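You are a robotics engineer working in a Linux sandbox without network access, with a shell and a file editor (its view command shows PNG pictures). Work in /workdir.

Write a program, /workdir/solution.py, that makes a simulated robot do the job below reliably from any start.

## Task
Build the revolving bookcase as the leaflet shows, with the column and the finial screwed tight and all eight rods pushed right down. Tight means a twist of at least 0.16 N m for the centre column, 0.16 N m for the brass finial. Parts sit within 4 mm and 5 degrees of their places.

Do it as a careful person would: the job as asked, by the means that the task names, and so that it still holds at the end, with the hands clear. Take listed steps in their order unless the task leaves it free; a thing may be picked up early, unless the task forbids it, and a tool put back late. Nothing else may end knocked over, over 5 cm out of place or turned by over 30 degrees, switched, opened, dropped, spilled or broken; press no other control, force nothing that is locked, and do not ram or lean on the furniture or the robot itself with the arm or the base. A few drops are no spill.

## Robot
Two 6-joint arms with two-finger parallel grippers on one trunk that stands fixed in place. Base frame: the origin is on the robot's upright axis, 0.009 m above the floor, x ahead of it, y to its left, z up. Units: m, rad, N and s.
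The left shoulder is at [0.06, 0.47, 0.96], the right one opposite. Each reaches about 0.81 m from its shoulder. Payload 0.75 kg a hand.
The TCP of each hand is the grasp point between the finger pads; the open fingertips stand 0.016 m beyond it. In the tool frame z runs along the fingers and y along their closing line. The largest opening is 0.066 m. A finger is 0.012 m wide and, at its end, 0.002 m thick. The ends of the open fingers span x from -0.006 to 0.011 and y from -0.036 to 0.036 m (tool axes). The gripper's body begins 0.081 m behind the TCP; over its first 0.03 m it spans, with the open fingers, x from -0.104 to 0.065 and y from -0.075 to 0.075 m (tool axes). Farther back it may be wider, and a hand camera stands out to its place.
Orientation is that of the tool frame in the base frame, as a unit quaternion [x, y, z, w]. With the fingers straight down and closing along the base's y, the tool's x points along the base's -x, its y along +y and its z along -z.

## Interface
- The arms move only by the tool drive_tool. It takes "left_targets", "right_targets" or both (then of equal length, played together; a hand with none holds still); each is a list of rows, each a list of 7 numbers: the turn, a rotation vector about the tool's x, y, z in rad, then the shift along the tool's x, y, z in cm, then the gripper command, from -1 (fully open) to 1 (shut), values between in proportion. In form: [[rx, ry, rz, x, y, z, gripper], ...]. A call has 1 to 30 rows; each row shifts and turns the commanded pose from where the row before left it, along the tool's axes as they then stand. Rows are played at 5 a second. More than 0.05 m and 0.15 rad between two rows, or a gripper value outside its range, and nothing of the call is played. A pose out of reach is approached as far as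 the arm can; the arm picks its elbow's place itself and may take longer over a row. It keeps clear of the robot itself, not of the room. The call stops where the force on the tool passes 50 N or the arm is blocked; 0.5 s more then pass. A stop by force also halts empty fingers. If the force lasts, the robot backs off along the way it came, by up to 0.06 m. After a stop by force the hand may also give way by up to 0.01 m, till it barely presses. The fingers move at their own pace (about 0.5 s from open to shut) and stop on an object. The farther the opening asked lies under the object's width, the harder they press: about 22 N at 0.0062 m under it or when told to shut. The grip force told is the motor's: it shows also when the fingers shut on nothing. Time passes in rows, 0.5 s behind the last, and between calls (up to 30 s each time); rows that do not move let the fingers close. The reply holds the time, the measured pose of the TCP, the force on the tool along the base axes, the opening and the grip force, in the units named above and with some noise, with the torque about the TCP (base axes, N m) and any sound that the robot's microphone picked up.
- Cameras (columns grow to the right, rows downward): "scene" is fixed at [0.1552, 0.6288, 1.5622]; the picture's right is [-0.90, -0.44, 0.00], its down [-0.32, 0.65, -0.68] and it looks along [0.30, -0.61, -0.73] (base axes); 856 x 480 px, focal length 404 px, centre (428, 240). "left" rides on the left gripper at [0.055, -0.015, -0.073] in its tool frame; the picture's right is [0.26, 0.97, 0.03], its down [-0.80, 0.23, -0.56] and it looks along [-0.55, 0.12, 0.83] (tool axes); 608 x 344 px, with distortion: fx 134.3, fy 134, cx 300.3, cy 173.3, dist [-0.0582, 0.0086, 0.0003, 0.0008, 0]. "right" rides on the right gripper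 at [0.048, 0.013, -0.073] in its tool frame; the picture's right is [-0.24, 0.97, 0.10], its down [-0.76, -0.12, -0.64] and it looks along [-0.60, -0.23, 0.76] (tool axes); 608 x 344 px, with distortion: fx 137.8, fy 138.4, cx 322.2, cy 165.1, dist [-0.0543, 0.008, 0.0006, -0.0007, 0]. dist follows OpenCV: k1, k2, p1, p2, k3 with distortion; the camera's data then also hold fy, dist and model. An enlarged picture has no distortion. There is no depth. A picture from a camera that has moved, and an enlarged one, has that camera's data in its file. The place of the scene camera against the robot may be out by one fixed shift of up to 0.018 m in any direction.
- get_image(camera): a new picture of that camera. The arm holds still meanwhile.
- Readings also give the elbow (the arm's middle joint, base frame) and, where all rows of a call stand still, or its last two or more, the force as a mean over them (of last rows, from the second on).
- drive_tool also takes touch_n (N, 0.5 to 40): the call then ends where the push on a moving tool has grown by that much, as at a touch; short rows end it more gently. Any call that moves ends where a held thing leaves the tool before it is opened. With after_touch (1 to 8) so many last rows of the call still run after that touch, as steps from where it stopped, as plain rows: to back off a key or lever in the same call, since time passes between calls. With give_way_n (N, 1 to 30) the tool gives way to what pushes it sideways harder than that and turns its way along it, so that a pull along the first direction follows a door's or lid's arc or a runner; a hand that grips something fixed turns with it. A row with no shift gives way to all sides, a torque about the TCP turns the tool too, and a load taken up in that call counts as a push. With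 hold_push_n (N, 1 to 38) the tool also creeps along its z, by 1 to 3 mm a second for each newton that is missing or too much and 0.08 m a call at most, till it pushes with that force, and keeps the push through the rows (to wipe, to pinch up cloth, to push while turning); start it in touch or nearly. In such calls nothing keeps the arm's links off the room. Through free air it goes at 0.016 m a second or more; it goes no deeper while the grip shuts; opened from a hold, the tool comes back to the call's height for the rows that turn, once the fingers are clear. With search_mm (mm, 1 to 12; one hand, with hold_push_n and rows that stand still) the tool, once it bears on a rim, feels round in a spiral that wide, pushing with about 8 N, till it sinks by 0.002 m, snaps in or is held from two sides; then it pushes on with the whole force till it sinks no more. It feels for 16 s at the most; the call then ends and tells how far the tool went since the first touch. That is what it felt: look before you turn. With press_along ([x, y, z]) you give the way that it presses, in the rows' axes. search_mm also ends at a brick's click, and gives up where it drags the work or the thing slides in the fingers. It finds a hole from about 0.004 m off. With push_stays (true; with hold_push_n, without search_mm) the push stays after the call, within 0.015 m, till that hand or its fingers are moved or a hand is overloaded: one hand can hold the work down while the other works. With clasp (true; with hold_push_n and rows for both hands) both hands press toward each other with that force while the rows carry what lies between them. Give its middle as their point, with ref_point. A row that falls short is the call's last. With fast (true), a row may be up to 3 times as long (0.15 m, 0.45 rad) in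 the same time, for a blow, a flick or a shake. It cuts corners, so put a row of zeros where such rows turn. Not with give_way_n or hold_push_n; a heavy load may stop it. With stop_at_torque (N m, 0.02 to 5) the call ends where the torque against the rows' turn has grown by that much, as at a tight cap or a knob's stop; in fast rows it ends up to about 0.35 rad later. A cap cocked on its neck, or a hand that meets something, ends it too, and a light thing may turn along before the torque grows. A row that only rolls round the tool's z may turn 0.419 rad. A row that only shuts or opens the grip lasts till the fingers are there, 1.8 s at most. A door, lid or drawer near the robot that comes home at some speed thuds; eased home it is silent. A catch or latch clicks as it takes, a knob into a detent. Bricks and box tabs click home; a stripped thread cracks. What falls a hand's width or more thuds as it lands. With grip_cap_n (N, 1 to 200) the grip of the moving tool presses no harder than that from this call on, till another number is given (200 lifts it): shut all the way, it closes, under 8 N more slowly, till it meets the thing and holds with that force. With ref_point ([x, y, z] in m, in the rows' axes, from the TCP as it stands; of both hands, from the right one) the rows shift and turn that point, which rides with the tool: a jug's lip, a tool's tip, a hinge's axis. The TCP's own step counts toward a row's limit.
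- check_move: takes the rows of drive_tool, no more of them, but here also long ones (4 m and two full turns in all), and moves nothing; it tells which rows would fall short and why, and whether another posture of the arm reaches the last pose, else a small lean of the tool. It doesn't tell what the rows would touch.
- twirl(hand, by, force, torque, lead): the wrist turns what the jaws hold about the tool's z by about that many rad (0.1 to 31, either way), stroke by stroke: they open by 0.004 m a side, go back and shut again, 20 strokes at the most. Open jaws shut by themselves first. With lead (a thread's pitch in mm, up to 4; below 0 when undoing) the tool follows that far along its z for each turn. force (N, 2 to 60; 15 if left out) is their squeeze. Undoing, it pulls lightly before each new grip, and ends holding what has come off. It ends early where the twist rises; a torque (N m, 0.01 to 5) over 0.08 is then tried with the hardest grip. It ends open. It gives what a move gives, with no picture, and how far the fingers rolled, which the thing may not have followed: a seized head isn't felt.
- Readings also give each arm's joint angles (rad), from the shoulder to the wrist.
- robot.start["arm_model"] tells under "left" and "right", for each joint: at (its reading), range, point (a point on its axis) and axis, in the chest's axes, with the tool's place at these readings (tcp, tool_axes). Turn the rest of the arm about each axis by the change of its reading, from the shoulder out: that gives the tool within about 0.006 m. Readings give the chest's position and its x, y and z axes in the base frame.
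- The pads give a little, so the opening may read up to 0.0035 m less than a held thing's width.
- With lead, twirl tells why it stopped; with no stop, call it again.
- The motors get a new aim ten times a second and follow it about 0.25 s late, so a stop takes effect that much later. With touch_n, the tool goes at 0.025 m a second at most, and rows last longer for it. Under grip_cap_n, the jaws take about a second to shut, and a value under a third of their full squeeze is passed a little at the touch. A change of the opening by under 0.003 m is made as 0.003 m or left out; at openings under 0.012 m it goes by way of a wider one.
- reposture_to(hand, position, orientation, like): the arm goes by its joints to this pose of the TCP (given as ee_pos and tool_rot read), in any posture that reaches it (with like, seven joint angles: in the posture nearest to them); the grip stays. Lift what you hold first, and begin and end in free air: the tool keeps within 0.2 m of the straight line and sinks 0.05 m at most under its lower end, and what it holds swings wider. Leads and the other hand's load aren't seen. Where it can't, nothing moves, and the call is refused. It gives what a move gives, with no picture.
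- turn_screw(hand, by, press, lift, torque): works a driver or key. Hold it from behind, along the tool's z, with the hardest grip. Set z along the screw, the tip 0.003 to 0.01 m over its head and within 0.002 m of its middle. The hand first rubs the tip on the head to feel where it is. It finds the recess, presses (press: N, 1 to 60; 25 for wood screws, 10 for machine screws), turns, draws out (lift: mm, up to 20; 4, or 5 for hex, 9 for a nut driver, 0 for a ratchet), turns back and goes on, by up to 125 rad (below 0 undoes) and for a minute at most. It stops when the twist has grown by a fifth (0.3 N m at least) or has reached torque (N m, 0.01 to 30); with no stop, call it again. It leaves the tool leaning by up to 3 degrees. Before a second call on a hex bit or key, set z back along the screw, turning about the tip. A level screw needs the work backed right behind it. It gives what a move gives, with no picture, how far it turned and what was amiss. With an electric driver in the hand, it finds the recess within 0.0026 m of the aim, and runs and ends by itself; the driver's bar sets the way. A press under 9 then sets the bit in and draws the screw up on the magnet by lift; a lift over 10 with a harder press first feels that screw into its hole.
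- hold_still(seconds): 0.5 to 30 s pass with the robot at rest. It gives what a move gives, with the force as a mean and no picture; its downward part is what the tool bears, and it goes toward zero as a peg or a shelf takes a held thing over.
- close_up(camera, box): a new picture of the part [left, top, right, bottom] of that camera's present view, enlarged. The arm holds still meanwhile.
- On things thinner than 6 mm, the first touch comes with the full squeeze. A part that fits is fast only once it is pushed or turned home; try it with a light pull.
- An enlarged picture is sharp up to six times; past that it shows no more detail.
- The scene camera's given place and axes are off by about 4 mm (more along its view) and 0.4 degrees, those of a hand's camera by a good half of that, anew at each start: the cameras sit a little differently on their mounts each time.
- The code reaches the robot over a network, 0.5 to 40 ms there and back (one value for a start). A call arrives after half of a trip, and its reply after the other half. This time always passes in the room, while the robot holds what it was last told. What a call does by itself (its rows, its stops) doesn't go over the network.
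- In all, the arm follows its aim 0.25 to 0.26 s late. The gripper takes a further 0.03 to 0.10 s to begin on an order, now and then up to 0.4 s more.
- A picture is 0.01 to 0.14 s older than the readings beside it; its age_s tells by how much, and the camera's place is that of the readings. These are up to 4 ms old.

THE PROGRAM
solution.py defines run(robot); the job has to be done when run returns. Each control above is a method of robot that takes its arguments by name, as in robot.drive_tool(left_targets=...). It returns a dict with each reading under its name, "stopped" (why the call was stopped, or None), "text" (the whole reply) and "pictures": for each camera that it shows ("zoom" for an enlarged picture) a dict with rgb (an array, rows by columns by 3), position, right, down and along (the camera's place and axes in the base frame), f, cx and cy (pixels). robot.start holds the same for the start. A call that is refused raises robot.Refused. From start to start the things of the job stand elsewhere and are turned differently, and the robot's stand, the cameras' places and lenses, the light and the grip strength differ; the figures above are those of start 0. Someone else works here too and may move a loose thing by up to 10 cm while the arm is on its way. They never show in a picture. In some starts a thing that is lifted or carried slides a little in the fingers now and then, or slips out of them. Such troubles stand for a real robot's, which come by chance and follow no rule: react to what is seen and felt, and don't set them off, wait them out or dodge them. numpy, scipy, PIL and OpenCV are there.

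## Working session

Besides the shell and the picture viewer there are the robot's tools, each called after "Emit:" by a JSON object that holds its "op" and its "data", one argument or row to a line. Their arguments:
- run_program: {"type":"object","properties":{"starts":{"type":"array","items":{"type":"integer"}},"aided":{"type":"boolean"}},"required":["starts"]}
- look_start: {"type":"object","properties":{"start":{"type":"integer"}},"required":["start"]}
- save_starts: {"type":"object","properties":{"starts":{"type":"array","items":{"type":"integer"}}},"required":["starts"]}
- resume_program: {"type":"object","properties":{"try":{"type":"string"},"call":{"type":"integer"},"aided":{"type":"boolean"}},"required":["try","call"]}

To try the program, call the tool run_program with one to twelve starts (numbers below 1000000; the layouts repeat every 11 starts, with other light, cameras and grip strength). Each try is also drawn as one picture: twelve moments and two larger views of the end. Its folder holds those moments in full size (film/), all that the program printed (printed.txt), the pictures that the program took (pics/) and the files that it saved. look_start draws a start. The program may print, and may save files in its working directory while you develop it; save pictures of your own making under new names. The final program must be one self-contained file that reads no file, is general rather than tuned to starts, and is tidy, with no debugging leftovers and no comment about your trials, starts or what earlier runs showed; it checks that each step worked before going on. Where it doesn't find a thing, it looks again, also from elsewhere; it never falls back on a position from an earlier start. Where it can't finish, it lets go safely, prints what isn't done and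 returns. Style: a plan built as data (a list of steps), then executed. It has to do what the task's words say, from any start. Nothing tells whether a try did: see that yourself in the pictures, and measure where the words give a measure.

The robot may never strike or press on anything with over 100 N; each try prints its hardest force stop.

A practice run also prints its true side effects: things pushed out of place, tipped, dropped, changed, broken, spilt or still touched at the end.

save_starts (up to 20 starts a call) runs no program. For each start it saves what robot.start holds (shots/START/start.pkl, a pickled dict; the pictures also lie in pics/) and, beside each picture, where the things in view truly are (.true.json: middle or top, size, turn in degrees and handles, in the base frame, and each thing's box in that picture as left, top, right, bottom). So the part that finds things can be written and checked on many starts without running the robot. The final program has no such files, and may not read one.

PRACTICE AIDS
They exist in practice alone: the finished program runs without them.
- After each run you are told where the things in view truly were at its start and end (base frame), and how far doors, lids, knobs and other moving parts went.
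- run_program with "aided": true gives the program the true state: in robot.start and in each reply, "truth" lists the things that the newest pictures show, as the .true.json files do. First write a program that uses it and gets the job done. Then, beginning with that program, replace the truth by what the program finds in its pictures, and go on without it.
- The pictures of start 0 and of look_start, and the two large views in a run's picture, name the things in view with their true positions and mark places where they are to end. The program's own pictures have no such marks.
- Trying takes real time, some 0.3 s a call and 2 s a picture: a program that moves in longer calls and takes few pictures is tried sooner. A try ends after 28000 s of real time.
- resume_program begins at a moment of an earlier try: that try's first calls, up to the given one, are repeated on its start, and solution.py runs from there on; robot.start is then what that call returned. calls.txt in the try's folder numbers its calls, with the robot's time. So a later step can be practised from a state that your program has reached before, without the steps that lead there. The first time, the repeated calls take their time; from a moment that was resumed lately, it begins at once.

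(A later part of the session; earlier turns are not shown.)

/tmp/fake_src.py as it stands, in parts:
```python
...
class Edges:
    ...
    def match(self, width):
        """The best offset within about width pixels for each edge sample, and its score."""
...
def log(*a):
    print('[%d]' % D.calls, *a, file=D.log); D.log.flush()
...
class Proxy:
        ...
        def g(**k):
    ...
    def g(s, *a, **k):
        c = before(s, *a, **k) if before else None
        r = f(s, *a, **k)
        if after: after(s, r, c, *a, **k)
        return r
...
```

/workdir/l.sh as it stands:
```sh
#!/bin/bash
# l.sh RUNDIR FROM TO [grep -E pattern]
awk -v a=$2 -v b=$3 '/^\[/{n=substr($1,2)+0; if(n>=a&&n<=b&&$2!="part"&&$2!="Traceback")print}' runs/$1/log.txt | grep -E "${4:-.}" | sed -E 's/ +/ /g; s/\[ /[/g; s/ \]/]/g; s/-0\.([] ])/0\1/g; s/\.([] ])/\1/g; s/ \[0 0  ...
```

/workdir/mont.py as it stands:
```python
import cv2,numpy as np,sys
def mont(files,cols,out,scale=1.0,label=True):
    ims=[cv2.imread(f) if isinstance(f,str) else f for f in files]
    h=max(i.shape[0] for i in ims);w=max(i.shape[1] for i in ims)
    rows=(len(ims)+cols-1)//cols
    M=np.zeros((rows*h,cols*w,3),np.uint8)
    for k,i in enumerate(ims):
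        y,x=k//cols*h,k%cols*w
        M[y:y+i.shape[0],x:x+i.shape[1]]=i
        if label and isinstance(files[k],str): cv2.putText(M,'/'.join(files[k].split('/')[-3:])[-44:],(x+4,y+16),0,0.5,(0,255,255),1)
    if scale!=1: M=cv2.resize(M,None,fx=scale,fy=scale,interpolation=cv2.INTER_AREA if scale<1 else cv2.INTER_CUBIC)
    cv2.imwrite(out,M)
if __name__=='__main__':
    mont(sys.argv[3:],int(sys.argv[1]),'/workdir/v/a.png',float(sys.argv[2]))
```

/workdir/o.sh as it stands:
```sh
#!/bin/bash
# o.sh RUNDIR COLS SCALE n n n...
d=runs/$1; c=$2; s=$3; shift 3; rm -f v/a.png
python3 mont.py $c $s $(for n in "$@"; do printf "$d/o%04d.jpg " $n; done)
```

```bash
cd /workdir && ./l.sh 042_start1006 745 945
```

```text
[745] obs scene shelf .62 (.62 n566 s.7) (.64 n554 s.5) [-.1 -.1 0] [0 0 -.1]
[745] obs right shelf .92 (.92 n155 s.5)
[745] STEP 11 partition 4 in its groove t 1235 cpu 73
[745] revolve 90
[745] take partition [337.6 83.5 786.8] left .72 dir [0 0 -100] [18.2 0 142.3]
[747] travel left [345.1 99.9 979.1] miss [-1.2 .5 -2.5] q [-53 21 75 -2 80 64] cpu .0
[748] obs left partition .96 (.96 n114 s.5) [-.1 -.1 -.1] [0 0 -.1]
[749] glide left [345 99.8 964] miss [.8 -.9 -.2] [-.2 .2 -.2] F [.7 -.7 1.1] w 31.9 
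[750] obs left partition .95 (.95 n125 s.5) [0 -.1 -.2]
[751] glide left [345 99.7 932.8] miss [-1 .1 -.6] [.2 .3 -.2] F [.4 -.4 1.5] w 31.9 
[752] obs left partition .92 (.92 n111 s.7) [-.1 -.1 -.1]
[753] trim 1 off [.8 .1 -.4]
[754] jaws left 6.9 moved [0 -.1 .1] F [.2 .8 1.7]
[759] obs scene shelf .54 (.55 n478 s.6) (.55 n478 s.3)
[759] obs right shelf .89 (.89 n137 s.6) [0 0 -.7]
[759] trim 0 off [-.3 .6 0]
[761] jaws left 31.9 moved [.2 -.7 -.4] F [.8 -1.5 .6]
[762] glide left [275.9 37.5 968.3] miss [-.1 .2 2.9] [-.3 -.1 -.1] F [0 -.2 -2.1] w 31.9 
[764] obs scene shelf .52 (.52 n506 s.5) (.51 n505 s.4)
[764] obs right shelf .89 (.89 n137 s.3) [.1 0 0] [0 0 .1]
[764] take partition [598.1 55.9 749.8] left 3.93 dir [-62 -26 -74] [31.6 3.4 137]
[766] travel left [604.1 87.1 936.8] miss [-.1 -.7 3.5] q [-25 56 33 -41 68 -95] cpu .0
[767] obs left partition .01 (.01 n98 s.3) (.12 n60 s2.6)
[768] obs scene partition .05 (.05 n234 s.5) (.13 n221 s2.9)
[769] obs right partition .03 (.03 n138 s.5) (.02 n139 s.5)
[769] SETBACK the partition is not where it was confirm <- seize <- take <- fetch <- fetch_for <- slot_partition <- act
[771] jaws left 53.9 moved [-.4 0 -3.7] F [3.9 -1.8 .6]
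[772] glide left [601.4 111.6 982.6] miss [-.2 .3 5.4] [-.3 -.8 -.2] F [1.3 -.9 -1.6] w 53.9 
[774] obs scene shelf .52 (.52 n505 s.5) (.52 n505 s.4)
[774] obs right shelf .91 (.91 n137 s.2)
[776] obs scene shelf .52 (.52 n505 s.5) (.52 n505 s.4)
[776] obs left shelf .87 (.87 n101 s3.5) [4 -.5 0] [0 0 .2]
[777] obs scene rack .61 (.03 n326 s1.7) (.61 n350 s3.4) [21.3 -12.6 -.1] [0 0 7.1]
[777] STEP 11 partition 4 in its groove t 1294 cpu 75
[777] take partition [628.3 44.2 749.7] left 4.76 dir [-74 -26 -62] [28.9 3.4 139.7]
[780] travel left [630 73.2 939.4] miss [.5 1.2 -3] q [-24 61 27 -48 63 80] cpu .0
[781] obs left partition .59 (.44 n136 s.6) (.59 n137 s3.2) [2.7 9.1 -1.2] [0 0 .3]
[782] glide left [632.5 82.4 923.2] miss [.1 -.4 8.8] [-.3 -.5 .1] F [7.9 -3.4 -.9] w 31.9 
[783] glide left [632.5 82.4 923.2] miss [.2 -.3 5.5] [-.2 -.9 -.4] F [2.8 -1.3 -1.4] w 31.9 
[784] obs left partition .43 (.43 n141 s1.5) (.47 n143 s1.5)
[785] obs scene partition .16 (.16 n227 s2.5) (.45 n220 s4.3)
[786] obs right partition .16 (.16 n104 s1.6) (.20 n106 s.9)
[786] SETBACK the partition is not where it was confirm <- seize <- take <- fetch <- fetch_for <- slot_partition <- act
[788] jaws left 53.9 moved [.1 .3 1.1] F [-1.9 .5 -1]
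[789] glide left [625.7 121.5 952.5] miss [-.4 .4 -1] [.2 .3 .4] F [7 -2.6 -.5] w 53.9 
[791] obs scene shelf .54 (.55 n477 s2.9) (.55 n477 s2.8)
[791] obs right shelf .87 (.87 n136 s2.8) [-3.6 .4 0] [0 0 -.2]
[793] obs scene shelf .56 (.56 n476 s.6) (.56 n476 s.5) [-.2 .4 0]
[793] obs left shelf .62 (.62 n112 s2.2) (.60 n112 s1.3) [-.3 0 .1] [0 0 -.2]
[794] obs scene rack .68 (.68 n340 s4.2) (.69 n343 s2.9) [-.5 -2.3 -.4] [0 0 -.1]
[794] STEP 11 partition 4 in its groove t 1325 cpu 77
[794] take partition [631 52.5 747.9] left 4.75 dir [-84 -26 -48] [33.6 3.4 133]
[796] travel left [633.5 86.1 930.9] miss [2.3 .7 -4.1] q [-21 57 40 -64 58 -87] cpu .0
[797] obs left partition .82 (.30 n132 s2.7) (.82 n83 s2.4) [-7.3 1.6 .1] [0 0 -.4]
[798] glide left [626.3 87.7 916] miss [-.3 -1.3 6.8] [-.2 -.5 0] F [7 -2.5 -1.2] w 31.9 
[799] obs left partition .69 (.69 n114 s4.0) (.54 n110 s1.2) [.3 2.8 0] [0 -.2 0]
[800] glide left [626.1 90.6 884.9] miss [-.5 -.5 -1.8] [-.2 .3 0] F [1 -.2 .7] w 31.9 
[801] obs left partition .44 (.44 n126 s2.7) (.42 n125 s.6)
[802] obs scene partition .41 (.41 n228 s2.7) (.47 n235 s3.7)
[803] obs right partition .05 (.05 n104 s.6) (.23 n105 s1.7)
[803] SETBACK the partition is not where it was confirm <- seize <- take <- fetch <- fetch_for <- slot_partition <- act
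[805] jaws left 53.9 moved [0 -.3 -.3] F [3 -.9 -.3]
[806] glide left [621.1 134.6 921.4] miss [.5 -1.3 4.9] [.2 -.6 -.1] F [6.2 -2.1 -1.1] w 53.9 
[808] obs scene shelf .52 (.52 n506 s.5) (.52 n506 s.4)
[808] obs right shelf .92 (.92 n137 s.4) [.2 -.2 0] [0 0 .2]
[810] obs scene shelf .52 (.52 n505 s.4) (.52 n505 s.4)
[810] obs left shelf .57 (.57 n70 s1.2) (.59 n71 s1.3) [-1.3 -.4 0] [0 0 -.2]
[811] obs scene rack .69 (.20 n347 s2.9) (.69 n346 s2.8) [5.9 -8.5 -.2] [0 0 .3]
[811] STEP 11 partition 4 in its groove t 1349 cpu 78
[811] take partition [630.1 48.5 747.8] left 5.42 dir [-84 -26 -48] [12.4 3.4 133]
[812] travel left [628.5 61.3 930.8] miss [2.4 .7 -6.1] q [-23 59 36 -62 57 -90] cpu .0
[813] obs left partition .81 (.15 n105 s.8) (.81 n94 s2.4) [-3.2 4.6 0] [0 -.2 -.1]
[814] glide left [624.7 66 915.8] miss [-2.7 -.8 -3.1] [.1 .4 -.1] F [5.1 -2.5 -.2] w 31.9 
[815] obs left partition .86 (.86 n85 s4.9) [-1.2 .1 .1] [0 0 -.1]
[816] glide left [623.6 66.1 884.9] miss [-.4 .7 2.6] [0 .1 -.1] F [.5 .2 .9] w 31.9 
[817] obs left partition .27 (.27 n82 s.4) (.52 n78 s1.5)
[818] obs scene partition .47 (.47 n225 s4.4) (.51 n229 s2.7)
[819] obs right partition .23 (.23 n101 s.5) (.25 n101 s.8)
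[819] SETBACK the partition is not where it was confirm <- seize <- take <- fetch <- fetch_for <- slot_partition <- act
[821] jaws left 53.9 moved [1.4 .1 1.5] F [-3.6 1.8 .1]
[822] glide left [619.5 109.2 918.7] miss [.5 -.7 7.3] [-.1 -.9 .2] F [6.4 -2.8 -1.6] w 53.9 
[824] obs scene shelf .53 (.53 n505 s1.0) (.53 n514 s1.5)
[824] obs right shelf .91 (.91 n138 s.9) [1.1 .3 0] [0 0 .3]
[826] obs scene shelf .52 (.52 n506 s.5) (.53 n506 s.4)
[826] obs left shelf .91 (.91 n56 s2.2) [-1.5 -1.6 0] [0 0 -.8]
[827] obs scene rack .69 (.29 n334 s6.2) (.69 n334 s2.7) [4.5 -4.6 -.2] [0 0 .3]
[827] STEP 11 partition 4 in its groove t 1366 cpu 80
[827] take partition [630.5 48.6 747.8] left 5.5 dir [-74 -26 -62] [28.9 3.4 139.7]
[829] travel left [631.1 77.9 937.4] miss [-.2 -.5 -3.7] q [-23 59 30 -49 61 82] cpu .0
[830] obs left partition .59 (.59 n133 s1.8) (.58 n132 s.8) [.3 1.3 -.7]
[831] glide left [631.4 79.2 921.7] miss [0 .3 -1] [.1 .1 0] F [0 .1 1] w 31.9 
[832] obs left partition .49 (.49 n144 s1.1) (.54 n141 s.7)
[833] obs scene partition .13 (.13 n226 s2.4) (.48 n220 s3.2)
[834] obs right partition .06 (.06 n109 s1.7) (.22 n112 s1.4)
[834] SETBACK the partition is not where it was confirm <- seize <- take <- fetch <- fetch_for <- slot_partition <- act
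[836] jaws left 53.9 moved [0 .2 -.1] F [-2.9 1.4 -.3]
[837] glide left [625.3 117.7 958.3] miss [-.5 -.5 6.9] [-.5 -.6 -.2] F [7.2 -2.6 -.3] w 53.9 
[839] obs scene shelf .54 (.54 n478 s1.7) (.53 n490 s1.9)
[839] obs right shelf .92 (.92 n138 s1.4) [1.5 1.1 0] [0 0 .8]
[841] obs scene shelf .52 (.52 n504 s.7) (.52 n504 s.6)
[841] obs left shelf .69 (.69 n112 s1.7) (.60 n111 s.7) [-1.2 -1.3 .1] [0 0 -.4]
[842] obs scene rack .68 (.68 n341 s2.5) (.76 n339 s3.5) [.1 0 -.1]
[842] STEP 11 partition 4 in its groove t 1387 cpu 81
[842] take partition [630.9 49.9 747] left 6.12 dir [-74 -26 -62] [32.8 3.4 135.1]
[844] travel left [632.2 83 932.1] miss [.7 .7 -2] q [-23 59 32 -50 61 -96] cpu .0
[845] obs left partition .97 (.97 n96 s6.0) (.84 n98 s1.4) [-.5 .9 .7] [0 -.3 0]
[846] glide left [631.1 83.9 917.7] miss [-1.5 .3 3.5] [0 .1 -.4] F [7.3 -3 -.6] w 31.9 
[847] obs left partition .91 (.21 n104 s1.0) (.91 n71 s1.3) [-3.8 -.3 .1] [0 0 -.3]
[848] glide left [627.4 83.7 886.8] miss [.7 .6 2] [-.2 0 -.1] F [-2.2 .8 .5] w 31.9 
[849] obs left partition .58 (.54 n91 s5.3) (.58 n102 s.9) [-2.7 -.4 0] [0 0 -.1]
[850] trim 1 off [0 .4 -1]
[851] jaws left 6.9 moved [.3 -.2 2.7] F [3.5 -1.6 -1.5]
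[852] glide left [625.1 83.4 934.7] miss [1.1 -2.5 6.3] [-.2 -.7 -.1] F [.2 -.2 -2.6] w 6.9 
[853] obs left partition .84 (.84 n75 s3.2) [6.4 1.7 2.8] [.4 -2.5 4.3]
[854] obs scene partition .89 (.88 n293 s5.7) (.89 n290 s2.7) [-1.2 7 -1.7] [1.3 .4 .4]
[855] obs right partition 1.00 (1.00 n124 s4.3) [-1.2 -2.4 3.1] [-.4 0 .3]
[857] travel left [341.4 138.3 949.6] miss [.6 -.1 -5.5] q [-29 14 106 -59 65 -63] cpu .1
[858] obs left shelf hidden (.55 n11 s.1)
[859] obs scene shelf .58 (.58 n526 s2.7) (.57 n528 s2.2) [1.2 1.5 .1] [0 0 .1]
[860] obs right shelf .92 (.92 n144 s.9) [.1 0 0] [0 0 .1]
[861] obs left partition .74 (.74 n86 s1.0) (.85 n82 s1.5) [.1 -.6 0] [-.3 0 .1]
[862] obs scene partition .96 (.96 n159 s2.5) [.2 -.2 -.1] [0 -.1 -.3]
[863] obs right partition .82 (.82 n33 s3.4) [-.8 -1.4 1.1] [-.3 .2 0]
[864] glide left [342.6 140.7 941] miss [-3.4 1.5 -.8] [.5 .4 -.3] F [.6 -.1 .7] w 6.9 
[865] glide left [342.6 140.7 941] miss [2.4 -1.4 1.1] [-.4 -.5 0] F [-2.1 1.2 -.7] w 6.9 
[866] glide left [352.7 111.3 933] miss [-2.5 -.4 .1] [-.3 .4 .1] F [-2.6 1.7 0] w 6.9 
[867] glide left [352.7 111.3 933] miss [1.1 1.1 .3] [.4 -.1 0] F [3.4 -1.9 -2.1] w 6.9 
[868] obs left shelf hidden (.67 n9 s.5)
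[869] obs scene shelf .54 (.55 n559 s1.1) (.55 n558 s.6)
[870] obs right shelf .91 (.91 n144 s.7)
[871] obs left partition .94 (.66 n92 s1.0) (.94 n87 s1.2) [-3.9 -6.7 -.9] [-1.9 1.3 .1]
[872] obs scene partition .84 (.84 n103 s.7) [.1 .1 -.1] [.1 -.1 -.1]
[873] obs right partition .70 (.70 n19 s.2) (.92 n20 s1.4) [.1 .1 0]
[875] trim 2 off [1.2 -1.1 4.5]
[879] sink False {'swinging': True} miss [.8 2.1 -7.5] push -2 [0, 0, 2, 4] F [-2.5 2.8 4.3]
[881] obs left partition .91 (.91 n56 s.8) [-.3 -.6 .1] [-.2 .1 -.1]
[882] obs scene partition .83 (.83 n104 s1.2) [.1 .2 -.1] [.1 -.1 -.1]
[883] obs right partition hidden (.48 n9 s.4)
[883] shortfall 5.5
[884] glide left [353.8 113.8 932.4] miss [-1.3 0 .4] [.2 -.2 -.5] F [.4 -.2 -2.8] w 6.9 
[885] obs left shelf hidden (.72 n13 s.4)
[886] obs scene shelf .54 (.55 n560 s1.6) (.54 n560 s.6)
[887] obs right shelf .88 (.88 n142 s1.5) [0 -.1 0]
[888] obs left partition .77 (.77 n84 s.4) [-.2 .1 -.1] [0 .1 0]
[889] obs scene partition .87 (.87 n102 s.6) [.1 .1 -.1] [.1 -.1 0]
[890] obs right partition .56 (.56 n19 s.4) (.73 n19 s.9) [.1 .2 0] [.1 0 0]
[895] trim 5 off [2.8 -1.5 7.9]
[900] sink False {'swinging': True} miss [.9 2.2 -3.9] push -3 [-1, 0, 2, 2, 3] F [-2.6 1.7 3]
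[902] obs left partition .92 (.92 n56 s1.0) [-.1 .4 -.1] [.2 .1 .2]
[903] obs scene partition .86 (.86 n94 s.4) [0 .1 -.1] [.1 0 0]
[904] obs right partition hidden (.00 n0 s.0)
[904] shortfall 1.8
[904] release at [-1.4 -1.6 2.1] tilt 1.0
[907] trim 3 off [.6 -.4 .7]
[909] jaws left 31.8 moved F [-1 .6 -.7]
[910] glide left [371.2 147.4 959.2] miss [.3 -.6 -.5] [.1 -.2 0] F [-.2 -.2 -1.9] w 31.8 
[912] obs scene shelf .56 (.56 n505 s.5) (.56 n505 s.4) [.2 -.1 0] [0 0 -.4]
[912] obs right shelf .90 (.90 n137 s.6) [0 -.2 0]
[912] STEP 12 partitions upright t 1472 cpu 84
[913] obs left partition .35 (.35 n109 s.8) (.27 n127 s1.7)
[914] obs scene partition .85 (.85 n109 s1.7) [.4 .1 2.3] [0 -.2 1.2]
[914] gauged partition [25.4 -44.8 10.4] tilt .2
[915] obs right partition .90 (.90 n113 s.7) [.1 -.1 -.6] [0 .2 -.1]
[915] gauged partition [-25.8 44.6 6.7] tilt .2
[916] obs left partition .54 (.71 n86 s1.9) (.81 n89 s1.5)
[917] obs scene partition .99 (.99 n228 s1.7) [-.2 0 .1] [4.1 -2 .1]
[917] gauged partition [44.6 25.8 7.5] tilt 4.7
[918] obs left partition .97 (.97 n130 s1.2) [-.4 .4 -.8] [0 .1 0]
[918] gauged partition [-44.1 -25.7 7.2] tilt .1
[918] right [292.4 29.8 786.2] left 3.03 dir [71 -29 -64] [60.2 0 92.7] q [-85 19 117 72 42 -112]
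[920] travel left [197.1 76.6 917.5] miss [-1.7 .2 -.4] q [-91 9 124 69 46 -114] cpu .0
[921] obs left shelf .64 (.64 n195 s3.4) (.63 n197 s2.4) [-.2 -.2 -.1]
[922] glide left [223.1 63.5 893.1] miss [-.1 -.6 4.2] [-.5 -.2 -.2] F [-.4 2.5 1] w 31.8 
[923] glide left [223.1 63.5 893.1] miss [.1 -.6 -.2] [0 0 .1] F [0 -3.5 -1.4] w 31.8 
[924] glide left [238.2 56.1 879] miss [.2 -.2 1.5] [-.1 0 0] F [-.5 2.6 1] w 31.8 
[926] trim 2 off [-.2 .4 -1.5]
[927] jaws left 6.9 moved [0 .2 -.2] F [.1 -2.4 -.5]
[929] jaws left 30.0 moved [.1 .1 -.2] F [-.2 -.6 -.1]
[930] glide left [197.1 77.7 918.8] miss [-1.4 -.5 -.7] [0 -.2 0] F [.1 -3.1 -1.8] w 30.0 
[932] obs scene shelf .57 (.57 n488 s.6) (.57 n488 s.5) [.3 .3 0] [0 0 -.4]
[932] obs right shelf .89 (.89 n136 s.5) [0 -.1 0]
[933] obs left partition .41 (.41 n32 s.4) (.40 n32 s.4)
[934] obs scene partition .85 (.85 n110 s1.1) [.5 -.1 1.1] [.1 -.2 0]
[934] gauged partition [25 -44.9 11.7] tilt .4
[935] obs right partition .90 (.90 n114 s.4) [-.1 -.1 -.1] [-.1 0 0]
[935] gauged partition [-25.9 44.7 6.6] tilt .3
[936] obs left partition .89 (.89 n104 s.6) [-.1 -.1 -.2] [0 .1 -.1]
[936] gauged partition [44.6 25.9 7.5] tilt .1
[937] obs left partition hidden (.00 n0 s.0)
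[938] obs scene partition .96 (.96 n247 s1.0) [.2 .1 1.5] [.9 -.6 -.1]
[939] obs right partition .98 (.98 n75 s1.5) [0 .1 -2] [-.7 .4 0]
[939] gauged partition [-44.3 -26.1 6.8] tilt .2
[939] STEP 13 top board on the pin t 1502 cpu 86
[939] take top [390.4 -402.8 743.9] right .81 dir [0 64 -77] [0 -6.1 28.3]
[943] travel left [406.3 350.8 935.8] miss [.3 .5 5.8] q [11 28 112 -69 93 111] cpu .0
[944] travel right [391 -408.8 822.2] miss [-2.7 -.3 -.8] q [-9 22 121 40 59 -139] cpu .0
[945] obs right top .69 (.69 n207 s2.1) (.68 n206 s1.5) [0 .1 .1]
```

```bash
cd /workdir && ./o.sh 042_start1006 3 0.7 861 871 872 888 914 934; ./l.sh 042_start1006 1290 1430 'STEP|SETB|take|sink|press|release|examined|gauged|shortfall|skew|glide|travel|jaws|trim|rod'
```

```text
[1293] shortfall 2.7
[1295] SETBACK the top does not go down lower <- seat <- stack <- stack_board <- act
[1299] glide right [334.7 21 996.4] miss [.9 1.2 1.9] [.4 -.1 -.2] F [-.4 -.5 -6.1] w 35.1 
[1301] STEP 13 top board on the pin t 1906 cpu 102
[1302] travel right [335.1 20.2 1040] miss [-.2 .4 -1.9] q [64 36 42 -9 88 12] cpu .0
[1311] glide right [335.2 20.1 1031.9] miss [-1.2 -.4 -1.1] [0 .4 .3] F [.6 1.3 -2] w 35.1 
[1312] glide right [335.2 20.1 1023.9] miss [-.1 -.6 3.1] [.2 -.6 0] F [3.5 7.2 -1.7] w 35.1 
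[1327] trim 7 off [-.1 .1 4.9]
[1331] sink True {'swinging': True} miss [-1.4 -2.6 2.6] push -3 [-4, -4, -3, -4] F [-.5 -1.3 -3.8]
[1336] sink False {} miss [-.7 -1.4 -3.9] push -4 [-3, -3, -2, -2, 9] F [-.7 -1.4 9.2]
[1340] shortfall 2.1
[1340] release at [.8 2 2.4] tilt 2.9
[1341] trim 1 off [0 .8 -.1]
[1343] jaws right 64.3 moved [.2 .6 1] F [1.8 3.8 -.2]
[1344] glide right [335.6 21.5 1035.8] miss [1.6 .7 -14.3] [-1.1 .7 -.3] F [-3.1 -6.4 -2.7] w 64.3 
[1348] skew -.2
[1350] examined top [-.2 .1 129.8] tilt 2.0
[1350] STEP 14 rod 1 pushed down t 1957 cpu 106
[1350] take rod [544.1 -430.6 749.9] right .21 dir [17 -30 -94] [-.8 1.4 187.1]
[1351] travel left [164.3 231 1118.6] miss [4.9 -2.2 -.4] q [-63 -48 127 -10 53 7] cpu .0
[1353] travel right [545.8 -429.1 987] miss [1.5 -.3 4.7] q [3 14 89 5 59 -27] cpu .0
[1354] obs right rod .84 (.84 n124 s.7) [-.1 -.3 -.1] [-.1 .1 0]
[1355] glide right [546 -429.1 971.8] miss [.6 .6 .8] [-.2 -.6 .3] F [.2 -.1 1.4] w 34.2 
[1356] obs right rod .85 (.85 n124 s.4) [0 0 -.1]
[1357] glide right [546.2 -429.1 940.7] miss [-1.3 -1.5 -.3] [-.1 .2 -.2] F [.8 .1 1.4] w 34.2 
[1358] obs right rod .88 (.88 n118 s.3)
[1359] trim 1 off [.7 -.1 -.2]
[1360] jaws right 12.0 moved [.6 -.1 -.1] F [.8 .6 2.2]
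[1361] glide right [547.6 -429.3 986.4] miss [3.2 1 3.2] [0 -.4 .1] F [-.3 -.2 -2.5] w 12.0 
[1362] obs right rod .92 (.92 n98 s.7) [2.1 1.2 .5] [.4 -.6 0]
[1363] obs scene rod .98 (.98 n213 s.5) [.1 -.1 -.1]
[1364] obs left rod .98 (.99 n74 s6.0) (.98 n74 s2.2) [4.6 4.1 -2.2] [.7 -.2 -.3]
[1366] travel right [220.4 -24.4 1167.6] miss [3 -2.2 9] q [67 20 45 8 100 -41] cpu .1
[1370] obs right rod .89 (.89 n105 s1.5) [2.2 .5 -.7] [.4 -.5 1.6]
[1371] obs scene rod hidden (.00 n0 s.0)
[1372] obs left rod .92 (.92 n116 s2.8) [.7 -.1 1] [.3 0 -.2]
[1373] glide right [219.9 -22.8 1159.6] miss [-2.9 -2 0] [-.1 .5 .4] F [2.2 5.6 3] w 12.0 
[1374] glide right [219.9 -22.8 1159.6] miss [-.4 -.2 0] [0 .2 0] F [1.7 4.5 1.3] w 12.0 
[1375] glide right [219.9 -22.8 1151.6] miss [-.1 -2 .2] [-.4 .1 0] F [1.9 5.3 3.4] w 12.0 
[1379] obs right rod .90 (.90 n114 s.8) [-.3 -.3 0] [0 .1 0]
[1380] obs scene rod hidden (.00 n0 s.0)
[1381] obs left rod .94 (.94 n115 s1.8) [.4 0 .5] [.1 0 -.2]
[1382] trim 1 off [-.1 -.1 4.4]
[1387] sink False {'swinging': True} miss [-1.2 1.8 -3.3] push 0 [0, -1, 1, 3, 6] F [-1.7 -3.9 4.6]
[1389] obs right rod .96 (.96 n110 s1.0) [-.7 .2 0] [.1 .2 0]
[1390] obs scene rod hidden (.00 n0 s.0)
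[1391] obs left rod .96 (.96 n104 s1.2) [.2 .8 .1] [.3 0 0]
[1391] shortfall 1.3
[1393] glide right [213.3 -17.6 988.1] miss [2.8 -32.2 -50.3] [-6.6 .8 .9] F [-3 -.7 47.5] w 4.3 
[1394] SETBACK the hand met something settle <- plunge <- insert_rod <- act
[1398] skew -3.4
[1400] glide right [207 -7.2 1052.1] miss [-2.5 13 12.1] [2.2 .4 -.6] F [-1.7 -3.4 -.4] w 4.3 
[1404] skew -4.0
[1404] STEP 14 rod 1 pushed down t 2033 cpu 114
[1405] glide right [211.9 -6.7 987.8] miss [2.1 -26.6 -50.4] [-6.4 .9 .6] F [-5.1 -5.6 45.4] w 4.3 
[1406] SETBACK the hand met something settle <- plunge <- insert_rod <- act
[1410] skew -2.2
[1412] glide right [206.6 -.9 1051.4] miss [-.6 7.8 15] [2 -.2 -.5] F [-1.8 -2.9 14.1] w 4.3 
[1416] skew -2.1
[1416] STEP 14 rod 1 pushed down t 2049 cpu 120
[1417] SETBACK stopped in row 11 (right hand): the force on the tool passed its limit at 56 N (the readings are from after the stop); the commanded pose is now the measur
[1421] skew -1.0
[1423] glide right [206.3 3.3 1054.4] miss [-.9 2.8 1.7] [.4 .1 -.2] F [-.3 -1.1 -2.5] w 4.3 
[1427] skew -1.4
[1427] STEP 14 rod 1 pushed down t 2060 cpu 125
[1428] glide right [209.7 3 987.4] miss [-.9 -30.8 -51.7] [-6.7 1.2 .5] F [-1 1.8 40.7] w 4.3 
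[1429] SETBACK the hand met something settle <- plunge <- insert_rod <- act
```

View /workdir/v/a.png

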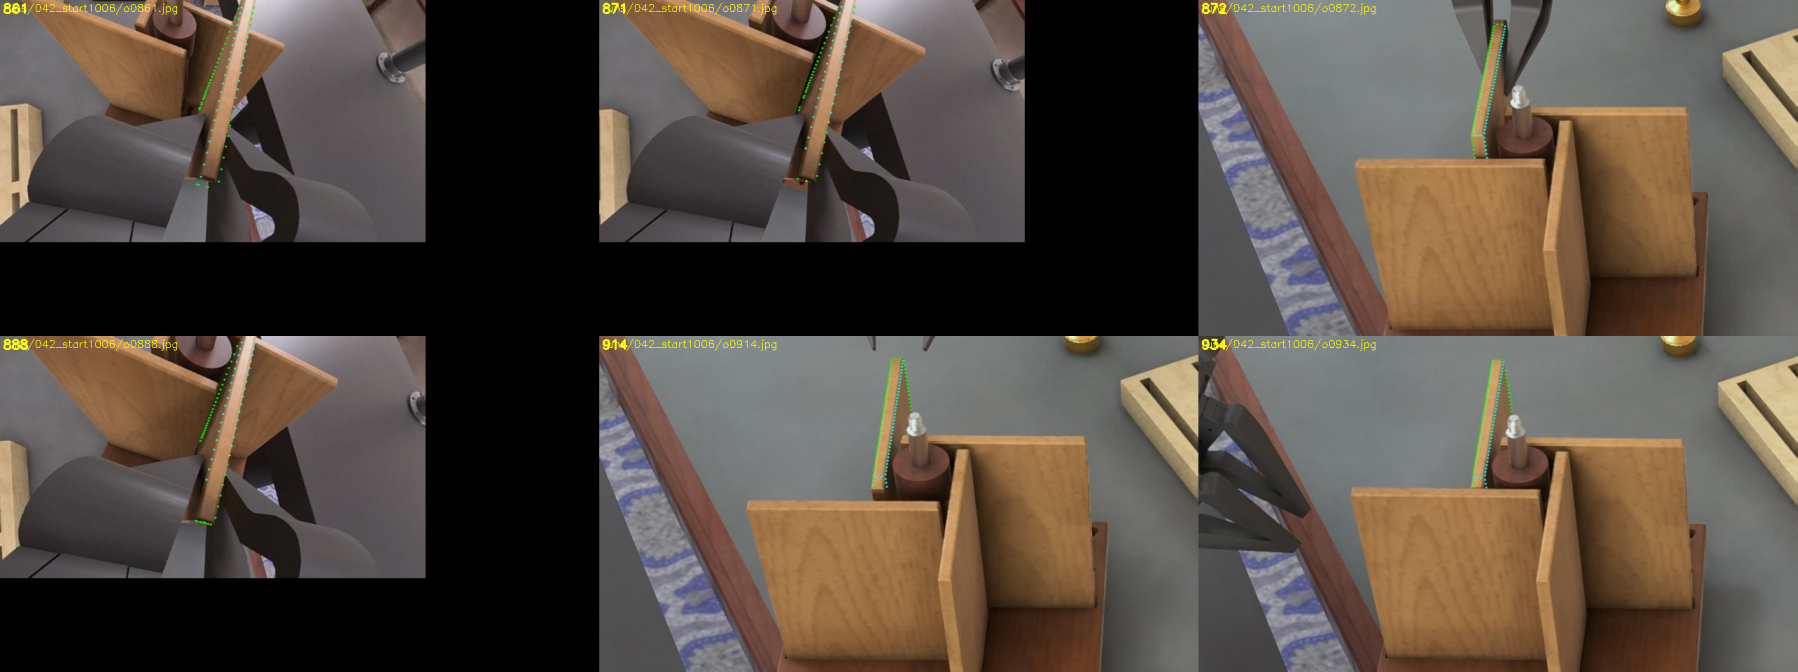

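```bash
cd /workdir && cat > /tmp/g.py <<'EOF'
import re,glob,numpy as np
G=[];R=[];T=[];S=[]
for f in sorted(glob.glob('runs/0[34]*/log.txt')):
    run=f.split('/')[1]
    if int(run[:3])<36: continue
    step=''
    for l in open(f):
        m=re.match(r'\[(\d+)\] STEP (\d+) (.*) t ',l)
        if m: step=m.group(3)
        m=re.match(r'\[(\d+)\] gauged partition \[(.*?)\] tilt (\S+)',l)
        if m: G.append((run,int(m.group(1)),step,*map(float,m.group(2).split()),float(m.group(3))))
        m=re.match(r'\[(\d+)\] release at \[(.*?)\] tilt (\S+)',l)
        if m: R.append((run,int(m.group(1)),step,*map(float,m.group(2).split()),float(m.group(3))))
        m=re.match(r'\[(\d+)\] examined top \[(.*?)\] tilt (\S+)',l)
        if m: T.append((run,int(m.group(1)),step,*map(float,m.group(2).split()),float(m.group(3))))
q=[0,1,5,50,95,99,100]
for st in ('partitions up','everything'):
    z=np.array([g[5] for g in G if g[2].startswith(st)]);print('gauge',st,len(z),np.percentile(z,q).round(1))
    print([g for g in G if g[2].startswith(st) and g[5]>9.6])
for st in ('ring','shelf','partition','top','rod'):
    r=np.array([g[3:] for g in R if g[2].startswith(st)]);print('release',st,len(r),np.percentile(r[:,2],q).round(1),np.percentile(r[:,3],q).round(1))
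print([g for g in R if g[2].startswith('partition') and g[5]>1.3])
t=np.array([g[3:] for g in T]);print('top',np.percentile(t[:,2],q).round(1),np.sort(t[:,3])[-8:])
EOF
python3 /tmp/g.py; cat src/e_arm.py
```

```text
# ---------------------------------------------------------------- cameras and arms

PLAY = np.array([2.7, 19, 6, 2, 4, 3.5]) * 1e-3
STIFFNESS = np.array([200.0, 300, 230, 80, 100, 20])
STRAIN = np.array([2.8, 8.5, 6.0])
JOINT_STOPS = JOINT_RANGE[0] - [0.1, 0.1, 0.14, 0.1, 0.1, 0.06], JOINT_RANGE[1] + 0.04
SHOULDER, ROLL = np.eye(6)[[1, 5]]
WIDEST = 66 * MM
TREMOR = spread(0.2, 0.05)
FINGER_BALLS = MM * np.array([(3, 2, 11, 5.5), (2, 6, 0, 8), (1, 10, -14, 12), (-8, 13, -31, 12), (8, 13, -31, 12),
                              (-15, 16, -50, 13), (16, 16, -50, 13), (0, 16, -66, 16)])
HAND_BALLS = MM * np.array([(0, y, -91, 22) for y in (-57, -28, 0, 28, 57)]
                           + [(-88, 0, -117, 32), (-40, 0, -112, 28), (0, 0, -125, 33), (0, 0, -165, 42), (0, 0, -200, 40)])


class Setback(Exception):
    """Something went wrong that another try may mend."""


def picture_frame(picture):
    return pose(picture["position"], squared_up([picture["right"], picture["down"], picture["along"]]))


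class Camera(Node):
    def __init__(self, name, picture, offset, parent=None):
        super().__init__(offset, parent)
        self.name, self.gains = name, colour_cast(picture["rgb"])
        self.f, self.centre = float(picture["f"]), np.array([picture["cx"], picture["cy"]], float)
        self.size, self.barrel = np.array(picture["rgb"].shape[1::-1]), picture.get("dist", (0, 0))[:2]

    def pixels(self, points):
        local = apply(inverse(self.frame), points)
        flat = local[:, :2] / np.maximum(local[:, 2:], np.linalg.norm(local[:, :2], axis=1, keepdims=True) / 3)
        square = (flat ** 2).sum(1, keepdims=True)
        return self.centre + self.f * flat * (1 + self.barrel[0] * square + self.barrel[1] * square ** 2)

    def box(self, points, margin):
        """The part of the picture that holds the points with a margin in metres, or None."""
        padded = (np.asarray(points)[:, None] + margin * np.r_[np.eye(3), -np.eye(3)]).reshape(-1, 3)
        pixels = self.pixels(padded).clip(np.maximum(self.centre - 1.3 * self.f, 0), np.minimum(self.centre + 1.3 * self.f, self.size))
        if np.ptp(pixels, axis=0).min() < 2:
            return None
        half = np.maximum(np.ptp(pixels, axis=0), self.size / 6) / 2
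        middle = np.clip((pixels.min(0) + pixels.max(0)) / 2, half, self.size - half)
        return [int(round(v)) for v in (*(middle - half), *(middle + half))]


class Arm:
    """Drives one arm. Its joints are soft and trail their aim, so every aim leads by the play and the sag."""

    def __init__(self, robot, name, belief):
        self.robot, self.name, self.belief = robot, name, belief
        self.side = 1 if name == "left" else -1
        self.shoulder = np.array([0.06, 0.47 * self.side, 0.96])
        self.nominal = Linkage(self.shoulder)
        self.linkage = belief.add(Linkage(self.shoulder), np.r_[0.015, 0.012, 0.012, 0.04, 0.035, 0.05, spread(5, [0.3, 0.3, 0])])
        self.tool = belief.add(Node(np.eye(4), self.linkage), TREMOR)
        picture = robot.start["pictures"][name]
        read = pose(robot.start[name + "_ee_pos"], Rotation.from_quat(robot.start[name + "_tool_rot"]).as_matrix())
        self.mount = inverse(read) @ picture_frame(picture)
        self.camera = belief.add(Camera(name, picture, self.mount, self.tool), spread(2.5, 0.3))
        self.gaze = self.mount[:3, :3] @ unit([0, -min(0.55, 95 / self.camera.f), 1])
        self.read(robot.start)
        self.aim, self.opening, self.load = self.joints, WIDEST, None

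    @property
    def joints(self):
        return self.linkage.joints

    def read(self, reply):
        axes = Rotation.from_quat(reply[self.name + "_tool_rot"]).as_matrix()
        self.read_pose(pose(reply[self.name + "_ee_pos"], axes))
        self.width = float(reply[self.name + "_gripper_width"])
        self.force = np.array(reply.get(self.name + "_mean force", reply[self.name + "_ft_force"]), float)
        self.torque = np.array(reply[self.name + "_wrist_torque"], float)
        self.tool.offset = np.eye(4)
        self.belief.reset(self.tool, TREMOR)

    def read_pose(self, frame):
        joints = self.nominal.solve(frame)
        if np.isfinite(joints).all():
            self.linkage.read(joints)

    def balls(self, joints, opening):
        """Middles and radii of spheres that cover the arm, fingers first, for rows of joints."""
        elbow, _, tool = self.linkage.chain(joints)
        one = FINGER_BALLS + [0, opening / 2, 0, 0]
        hand = np.vstack([one, one * [1, -1, 1, 1], HAND_BALLS, np.r_[self.mount[:3, 3] - 6 * MM * EZ, 15 * MM]])
        middles = np.einsum("nij,mj->nmi", tool[:, :3, :3], hand[:, :3]) + tool[:, None, :3, 3]
        wrist, share = tool[:, :3, 3] - HAND_LENGTH * tool[:, :3, 2], np.arange(6)[:, None] / 6
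        links = [elbow[:, None] + share * (end - elbow)[:, None] for end in (wrist, self.shoulder)]
        return np.concatenate([middles] + links, 1), np.r_[hand[:, 3], np.full(12, 0.042)]

    def bodies(self):
        """The arm as shapes that hide things from a camera; the hand comes first."""
        tool, elbow = self.tool.frame, self.linkage.chain(self.joints)[0]
        wrist = apply(tool, -HAND_LENGTH * EZ)
        return [Body("finger", tool @ pose(EY * self.width / 2)), Body("thumb", tool @ pose(-EY * self.width / 2)), Body("palm", tool),
                Body("link", pose(wrist, swing(EZ, unit(elbow - wrist)))), Body("link", pose(self.shoulder - 0.3 * EZ)),
                Body("link", pose(self.shoulder, swing(EZ, unit(elbow - self.shoulder))))]

    @property
    def levers(self):
        """How the tool shifts for each joint's turn."""
        return self.linkage.jacobian(self.joints, self.tool.place)[:3]

    @property
    def push(self):
        """The force with which the tool bears down, as the shoulder feels it."""
        return self.levers[:, 1] @ self.force / self.levers[2, 1]

    def follow(self, path, trust=0.6, stride=6 * MM):
        """Passes through rows of joints. Where they come to rest tells, as far as trusted, where the aim really lies."""
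        if not np.isfinite(path).all() or norm(path[-1] - np.clip(path[-1], *JOINT_STOPS)) > 0.02:
            raise Setback("a pose is out of reach")
        firm = np.maximum(1 - 3e-3 / PLAY, 0)
        lead = np.clip((self.aim - self.joints) / PLAY, -firm, firm)
        start, before, aims = self.joints, self.joints, []
        for joints in path:
            moving = np.abs(joints - before) > 0.5e-3
            lead, before = np.where(moving, np.sign(joints - before), lead), np.where(moving, joints, before)
            aims += [start + lead * PLAY] * (not aims) + [joints + lead * PLAY]
        self.send(aims + aims[-1:] * 2, stride)
        slack = np.where((self.joints - start) * lead > 1.5e-3, lead, np.clip((self.aim - self.joints) / PLAY, -1, 1))
        self.aim = self.aim + trust * (self.joints + slack * PLAY - self.aim)

    def send(self, aims, stride=6 * MM, sway=0.145):
        rows, frame = [], self.nominal.forward(self.aim)
        for aim in aims:
            self.aim = np.clip(aim, *JOINT_STOPS)
            step = gap(self.nominal.forward(self.aim), frame)
            count = 1 + int(max(norm(step[:3]) / stride, norm(step[3:]) / sway))
            for _ in range(count):
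                shift, spin = (step / count).reshape(2, 3) @ frame[:3, :3]
                rows.append([float(v) for v in (*spin, *(100 * shift), np.clip(1 - 2 * self.opening / WIDEST, -1, 1))])
                frame = nudged(frame, step / count)
        for first in range(0, len(rows), 30):
            try:
                reply = self.robot.drive_tool(**{self.name + "_targets": rows[first:first + 30]})
                self.read(reply)
            except self.robot.Refused as refusal:
                reply = {"stopped": str(refusal) or "the move was refused"}
            if reply["stopped"]:
                self.aim = self.joints
                raise Setback(reply["stopped"])

    def glide(self, goal, pace=5 * MM, free=True):
        """Moves the tool along a straight line."""
        start = self.tool.frame
        step = gap(goal, start)
        count = 1 + int(max(norm(step[:3]), 0.15 * norm(step[3:])) / pace)
        self.follow(self.linkage.solve(np.array([nudged(start, step * k / count) for k in range(1, count + 1)])), 0.6 * free)

    def miss(self, goal, point=None):
        """How far a point that rides with the tool is from where the goal would have it."""
        point = self.tool.place if point is None else point
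        return apply(goal @ inverse(self.tool.frame), point) - point

    def yields(self):
        """Gives way, and tells so, if the joints bear more than friction and a carried part explain."""
        torques = np.r_[self.force, self.torque] @ self.linkage.jacobian(self.joints, self.tool.place)
        strained = (np.abs(torques[:3]) > STRAIN).any()
        if strained:
            self.ease()
        return strained

    def settle(self, goal, tolerance=2 * MM, rider=None):
        """Glides to a pose in free air and corrects until the tool, or a node that rides on it, is there."""
        for attempt in range(6):
            self.glide(goal)
            if self.yields():
                raise Setback("the hand met something")
            if norm(self.miss(goal, rider and rider.place) * [1, 1, 0.5]) < tolerance * (1 + 0.15 * attempt):
                return
        if norm(self.miss(goal)) > 15 * MM:
            raise Setback("the arm does not get there")

    def trim(self, rider, target, drop=0.0, tolerance=0.35 * MM):
        """Leaves the wrist still and lines a rider up so that the shoulder alone drops it onto the target."""
        for attempt in range(14):
            levers = self.linkage.jacobian(self.joints, rider.place)[:3, :3]
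            turns = np.linalg.solve(levers, target + drop * levers[:, 1] / levers[2, 1] - rider.place)
            errors = np.abs(turns) * np.linalg.norm(levers - np.outer(levers[:, 1], levers[2] / levers[2, 1]), axis=0)
            wanted = errors > tolerance * (1 + 0.08 * attempt)
            rise = rider.place[2] + wanted[2] * turns[2] * levers[2, 2] - target[2] - drop
            wanted[1], turns[1] = abs(rise) > 1.5 * MM + 0.2 * drop, -rise / levers[2, 1]
            if not wanted.any() or self.yields():
                return
            self.follow([self.joints + np.r_[turns * wanted, 0, 0, 0]])

    def sink(self, goal, force=8.0, swinging=False):
        """Goes down to a pose in short stages, or by the shoulder alone to its height; tells whether nothing stopped it."""
        calm, height = self.push, self.tool.place[2]
        while self.tool.place[2] > goal[2, 3] + 0.5 * MM:
            give = self.levers[2, 1] ** 2 / STIFFNESS[1]
            if self.push > calm + force or self.tool.place[2] - height > 12 * MM + 1.5 * force * give:
                return False
            height -= np.clip(self.tool.place[2] - goal[2, 3], 3 * give, (5 if swinging else 8) * give)
            if swinging:
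                self.follow([self.joints + SHOULDER * (height - self.tool.place[2]) / self.levers[2, 1]], 0, 2 * MM)
            else:
                self.glide(shifted(goal, (height - goal[2, 3]) * EZ), 3 * MM, free=False)
        return True

    def press(self, force, roll=0.0):
        """Bears straight down, or pulls up, on something fixed, and then rolls the hand."""
        torques = -force * self.levers[2] * [0, 1, 1, 0, 0, 0]
        aim = self.joints + np.sign(torques) * PLAY + torques / STIFFNESS
        self.send([aim] + [aim + roll * ROLL] * 2, 3 * MM, 0.06)

    def ease(self):
        """Takes all strain off the joints."""
        self.send([self.joints] * 2)

    def jaws(self, opening):
        self.opening = opening
        self.send([self.aim] * 4)Traceback (most recent call last):
  File "/tmp/g.py", line 18, in <module>
    z=np.array([g[5] for g in G if g[2].startswith(st)]);print('gauge',st,len(z),np.percentile(z,q).round(1))
                                                                                 ~~~~~~~~~~~~~^^^^^
    return _quantile_unchecked(
        a, q, axis, out, overwrite_input, method, keepdims, weights)
    return _ureduce(a,
                    func=_quantile_ureduce_func,
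    ...<5 lines>...
                    overwrite_input=overwrite_input,
                    method=method)
    r = func(a, **kwargs)
    result = _quantile(arr,
                       quantiles=q,
    ...<2 lines>...
                       out=out,
                       weights=wgt)
    slices_having_nans = np.isnan(arr[-1, ...])
                                  ~~~^^^^^^^^^
IndexError: index -1 is out of bounds for axis 0 with size 0
```

```bash
cd /workdir && grep -nE "SETB|BUG|STEP 1[01] " runs/042_start1001/log.txt | cut -c1-160; grep -nE "SETB|BUG|STEP 2[23] " runs/042_start1010/log.txt | cut -c1-160 | head; grep -nE "SETB|BUG|STEP 2[3] " runs/042_start1005/log.txt | cut -c1-160; grep -nE "SETB|BUG" runs/042_start100[78]/log.txt | cut -c1-200
```

```text
515:[640] STEP 10 partition 3 in its groove t 1080 cpu 62
526:[652] SETBACK stopped in row 16 (left hand): the held thing left the tool; the commanded pose is now the measured one send <- follow <- glide <- settle <- t
570:[711] STEP 10 partition 3 in its groove t 1257 cpu 83
788:[995] SETBACK the partition does not go down lower <- seat <- stow <- slot_partition <- act
794:[1001] STEP 10 partition 3 in its groove t 1527 cpu 98
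995:[1258] SETBACK the partition does not go down lower <- seat <- stow <- slot_partition <- act
1001:[1264] STEP 10 partition 3 in its groove t 1739 cpu 112
1203:[1562] SETBACK the partition does not go down lower <- seat <- stow <- slot_partition <- act
1209:[1568] STEP 10 partition 3 in its groove t 2012 cpu 125
1391:[1829] STEP 11 partition 4 in its groove t 2278 cpu 136
1944:[2484] SETBACK stopped in row 13 (right hand): the held thing left the tool; the commanded pose is now the measured one send <- follow <- glide <- settle <
125:[126] SETBACK the column is not where it was confirm <- seize <- take <- fetch <- make_room <- act
1355:[1664] STEP 22 finial screwed tight t 2427 cpu 133
1523:[1860] SETBACK stopped in row 8 (left hand): the held thing left the tool; the commanded pose is now the measured one send <- press <- wind <- tighten <- s
1539:[1871] STEP 22 finial screwed tight t 2810 cpu 142
1540:[1871] SETBACK the finial is out of reach regrip <- screw <- act
1553:[1882] STEP 22 finial screwed tight t 2817 cpu 143
1554:[1882] SETBACK the finial is out of reach regrip <- screw <- act
1567:[1893] STEP 22 finial screwed tight t 2822 cpu 143
1568:[1893] SETBACK the finial is out of reach regrip <- screw <- act
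1581:[1904] STEP 22 finial screwed tight t 2827 cpu 144
396:[474] SETBACK stopped in row 16 (left hand): the held thing left the tool; the commanded pose is now the measured one send <- follow <- glide <- settle <- t
1433:[1718] STEP 23 everything in its place t 2475 cpu 117
1458:[1741] SETBACK the pictures do not show how the partition sits gauge <- straighten <- check_all <- act
1471:[1752] STEP 23 everything in its place t 2534 cpu 119
1499:[1777] SETBACK the pictures do not show how the partition sits gauge <- straighten <- check_all <- act
1512:[1788] STEP 23 everything in its place t 2592 cpu 121
1540:[1812] SETBACK the pictures do not show how the partition sits gauge <- straighten <- check_all <- act
1553:[1823] STEP 23 everything in its place t 2645 cpu 124
1581:[1848] SETBACK the pictures do not show how the partition sits gauge <- straighten <- check_all <- act
1594:[1859] STEP 23 everything in its place t 2699 cpu 126
runs/042_start1007/log.txt:1570:[1858] SETBACK the finial does not go down lower <- start_thread <- screw <- act
runs/042_start1008/log.txt:385:[486] SETBACK stopped in row 10 (left hand): the held thing left the tool; the commanded pose is now the measured one send <- follow <- glide <- settle <- take <- fetch 
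runs/042_start1008/log.txt:411:[523] SETBACK stopped in row 9 (left hand): the held thing left the tool; the commanded pose is now the measured one send <- follow <- glide <- settle <- take <- fetch <
runs/042_start1008/log.txt:794:[988] SETBACK no free path travel <- bring <- seat <- stack <- stack_board <- act
```

```bash
cd /workdir && grep -m3 "gauged" runs/042_start1006/log.txt; grep -m2 "release at" runs/042_start1006/log.txt; grep -m1 "examined top" runs/042_start1006/log.txt; sed -i 's/^    for l in open(f):/    for l in open(f):\n        l=re.sub(" +"," ",l)/' /tmp/g.py; python3 /tmp/g.py
```

```text
[914]   gauged partition [ 25.4 -44.8  10.4] tilt 0.2
[915]   gauged partition [-25.8  44.6   6.7] tilt 0.2
[917]   gauged partition [44.6 25.8  7.5] tilt 4.7
[323]   release at [ 1.  -0.8 -0.1] tilt 0.3
[381]   release at [ 0.8 -1.7  0. ] tilt 0.1
[1350]   examined top [ -0.2   0.1 129.8] tilt 2.0
gauge partitions up 496 [ 4.7  5.7  6.2  7.1  8.3 10.1 11.7]
[('039_start199', 791, 'partitions upright', -44.5, -25.7, 9.9, 0.5), ('039_start297', 813, 'partitions upright', -44.8, -25.6, 10.2, 0.4), ('040_start298', 729, 'partitions upright', 25.6, -44.6, 9.8, 0.5), ('042_start1000', 799, 'partitions upright', -44.5, -25.7, 10.4, 0.8), ('042_start1004', 717, 'partitions upright', 25.8, -44.2, 10.1, 0.4), ('042_start1005', 757, 'partitions upright', -25.3, 44.4, 10.6, 0.3), ('042_start1006', 914, 'partitions upright', 25.4, -44.8, 10.4, 0.2), ('042_start1006', 934, 'partitions upright', 25.0, -44.9, 11.7, 0.4)]
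gauge everything 285 [ 5.1  5.4  6.   7.1  8.2  9.4 11.3]
[('042_start1000', 2134, 'everything in its place', -45.0, -24.3, 11.3, 0.3), ('042_start1005', 1877, 'everything in its place', -25.5, 45.7, 10.2, 0.9)]
release ring 47 [-1.6 -1.5 -1.  -0.5  0.5  1.   1.2] [0.1 0.1 0.1 0.3 0.9 1.2 1.2]
release shelf 47 [-0.4 -0.3 -0.1  0.2  0.5  0.7  0.8] [0.  0.  0.  0.1 0.4 0.7 0.8]
release partition 189 [-2.1 -2.  -1.5 -0.6  0.7  1.4  2.5] [0.1 0.3 0.6 1.2 1.9 2.5 3. ]
release top 47 [-2.  -2.  -1.7 -0.7  1.   1.8  2.4] [0.  0.  0.1 0.3 1.1 2.3 2.9]
release rod 353 [-7.7 -4.4 -4.  -2.5  0.1  2.1  6.8] [0.  0.1 0.2 0.6 1.8 2.4 7.5]
[('042_start1001', 1822, 'partition 3 in its groove', 0.7, -1.1, 2.5, 1.1), ('042_start1006', 904, 'partition 4 in its groove', -1.4, -1.6, 2.1, 1.0)]
top [129.1 129.1 129.3 129.7 130.5 131.1 131.1] [0.3 0.3 0.4 0.4 0.4 0.4 0.5 2. ]
```

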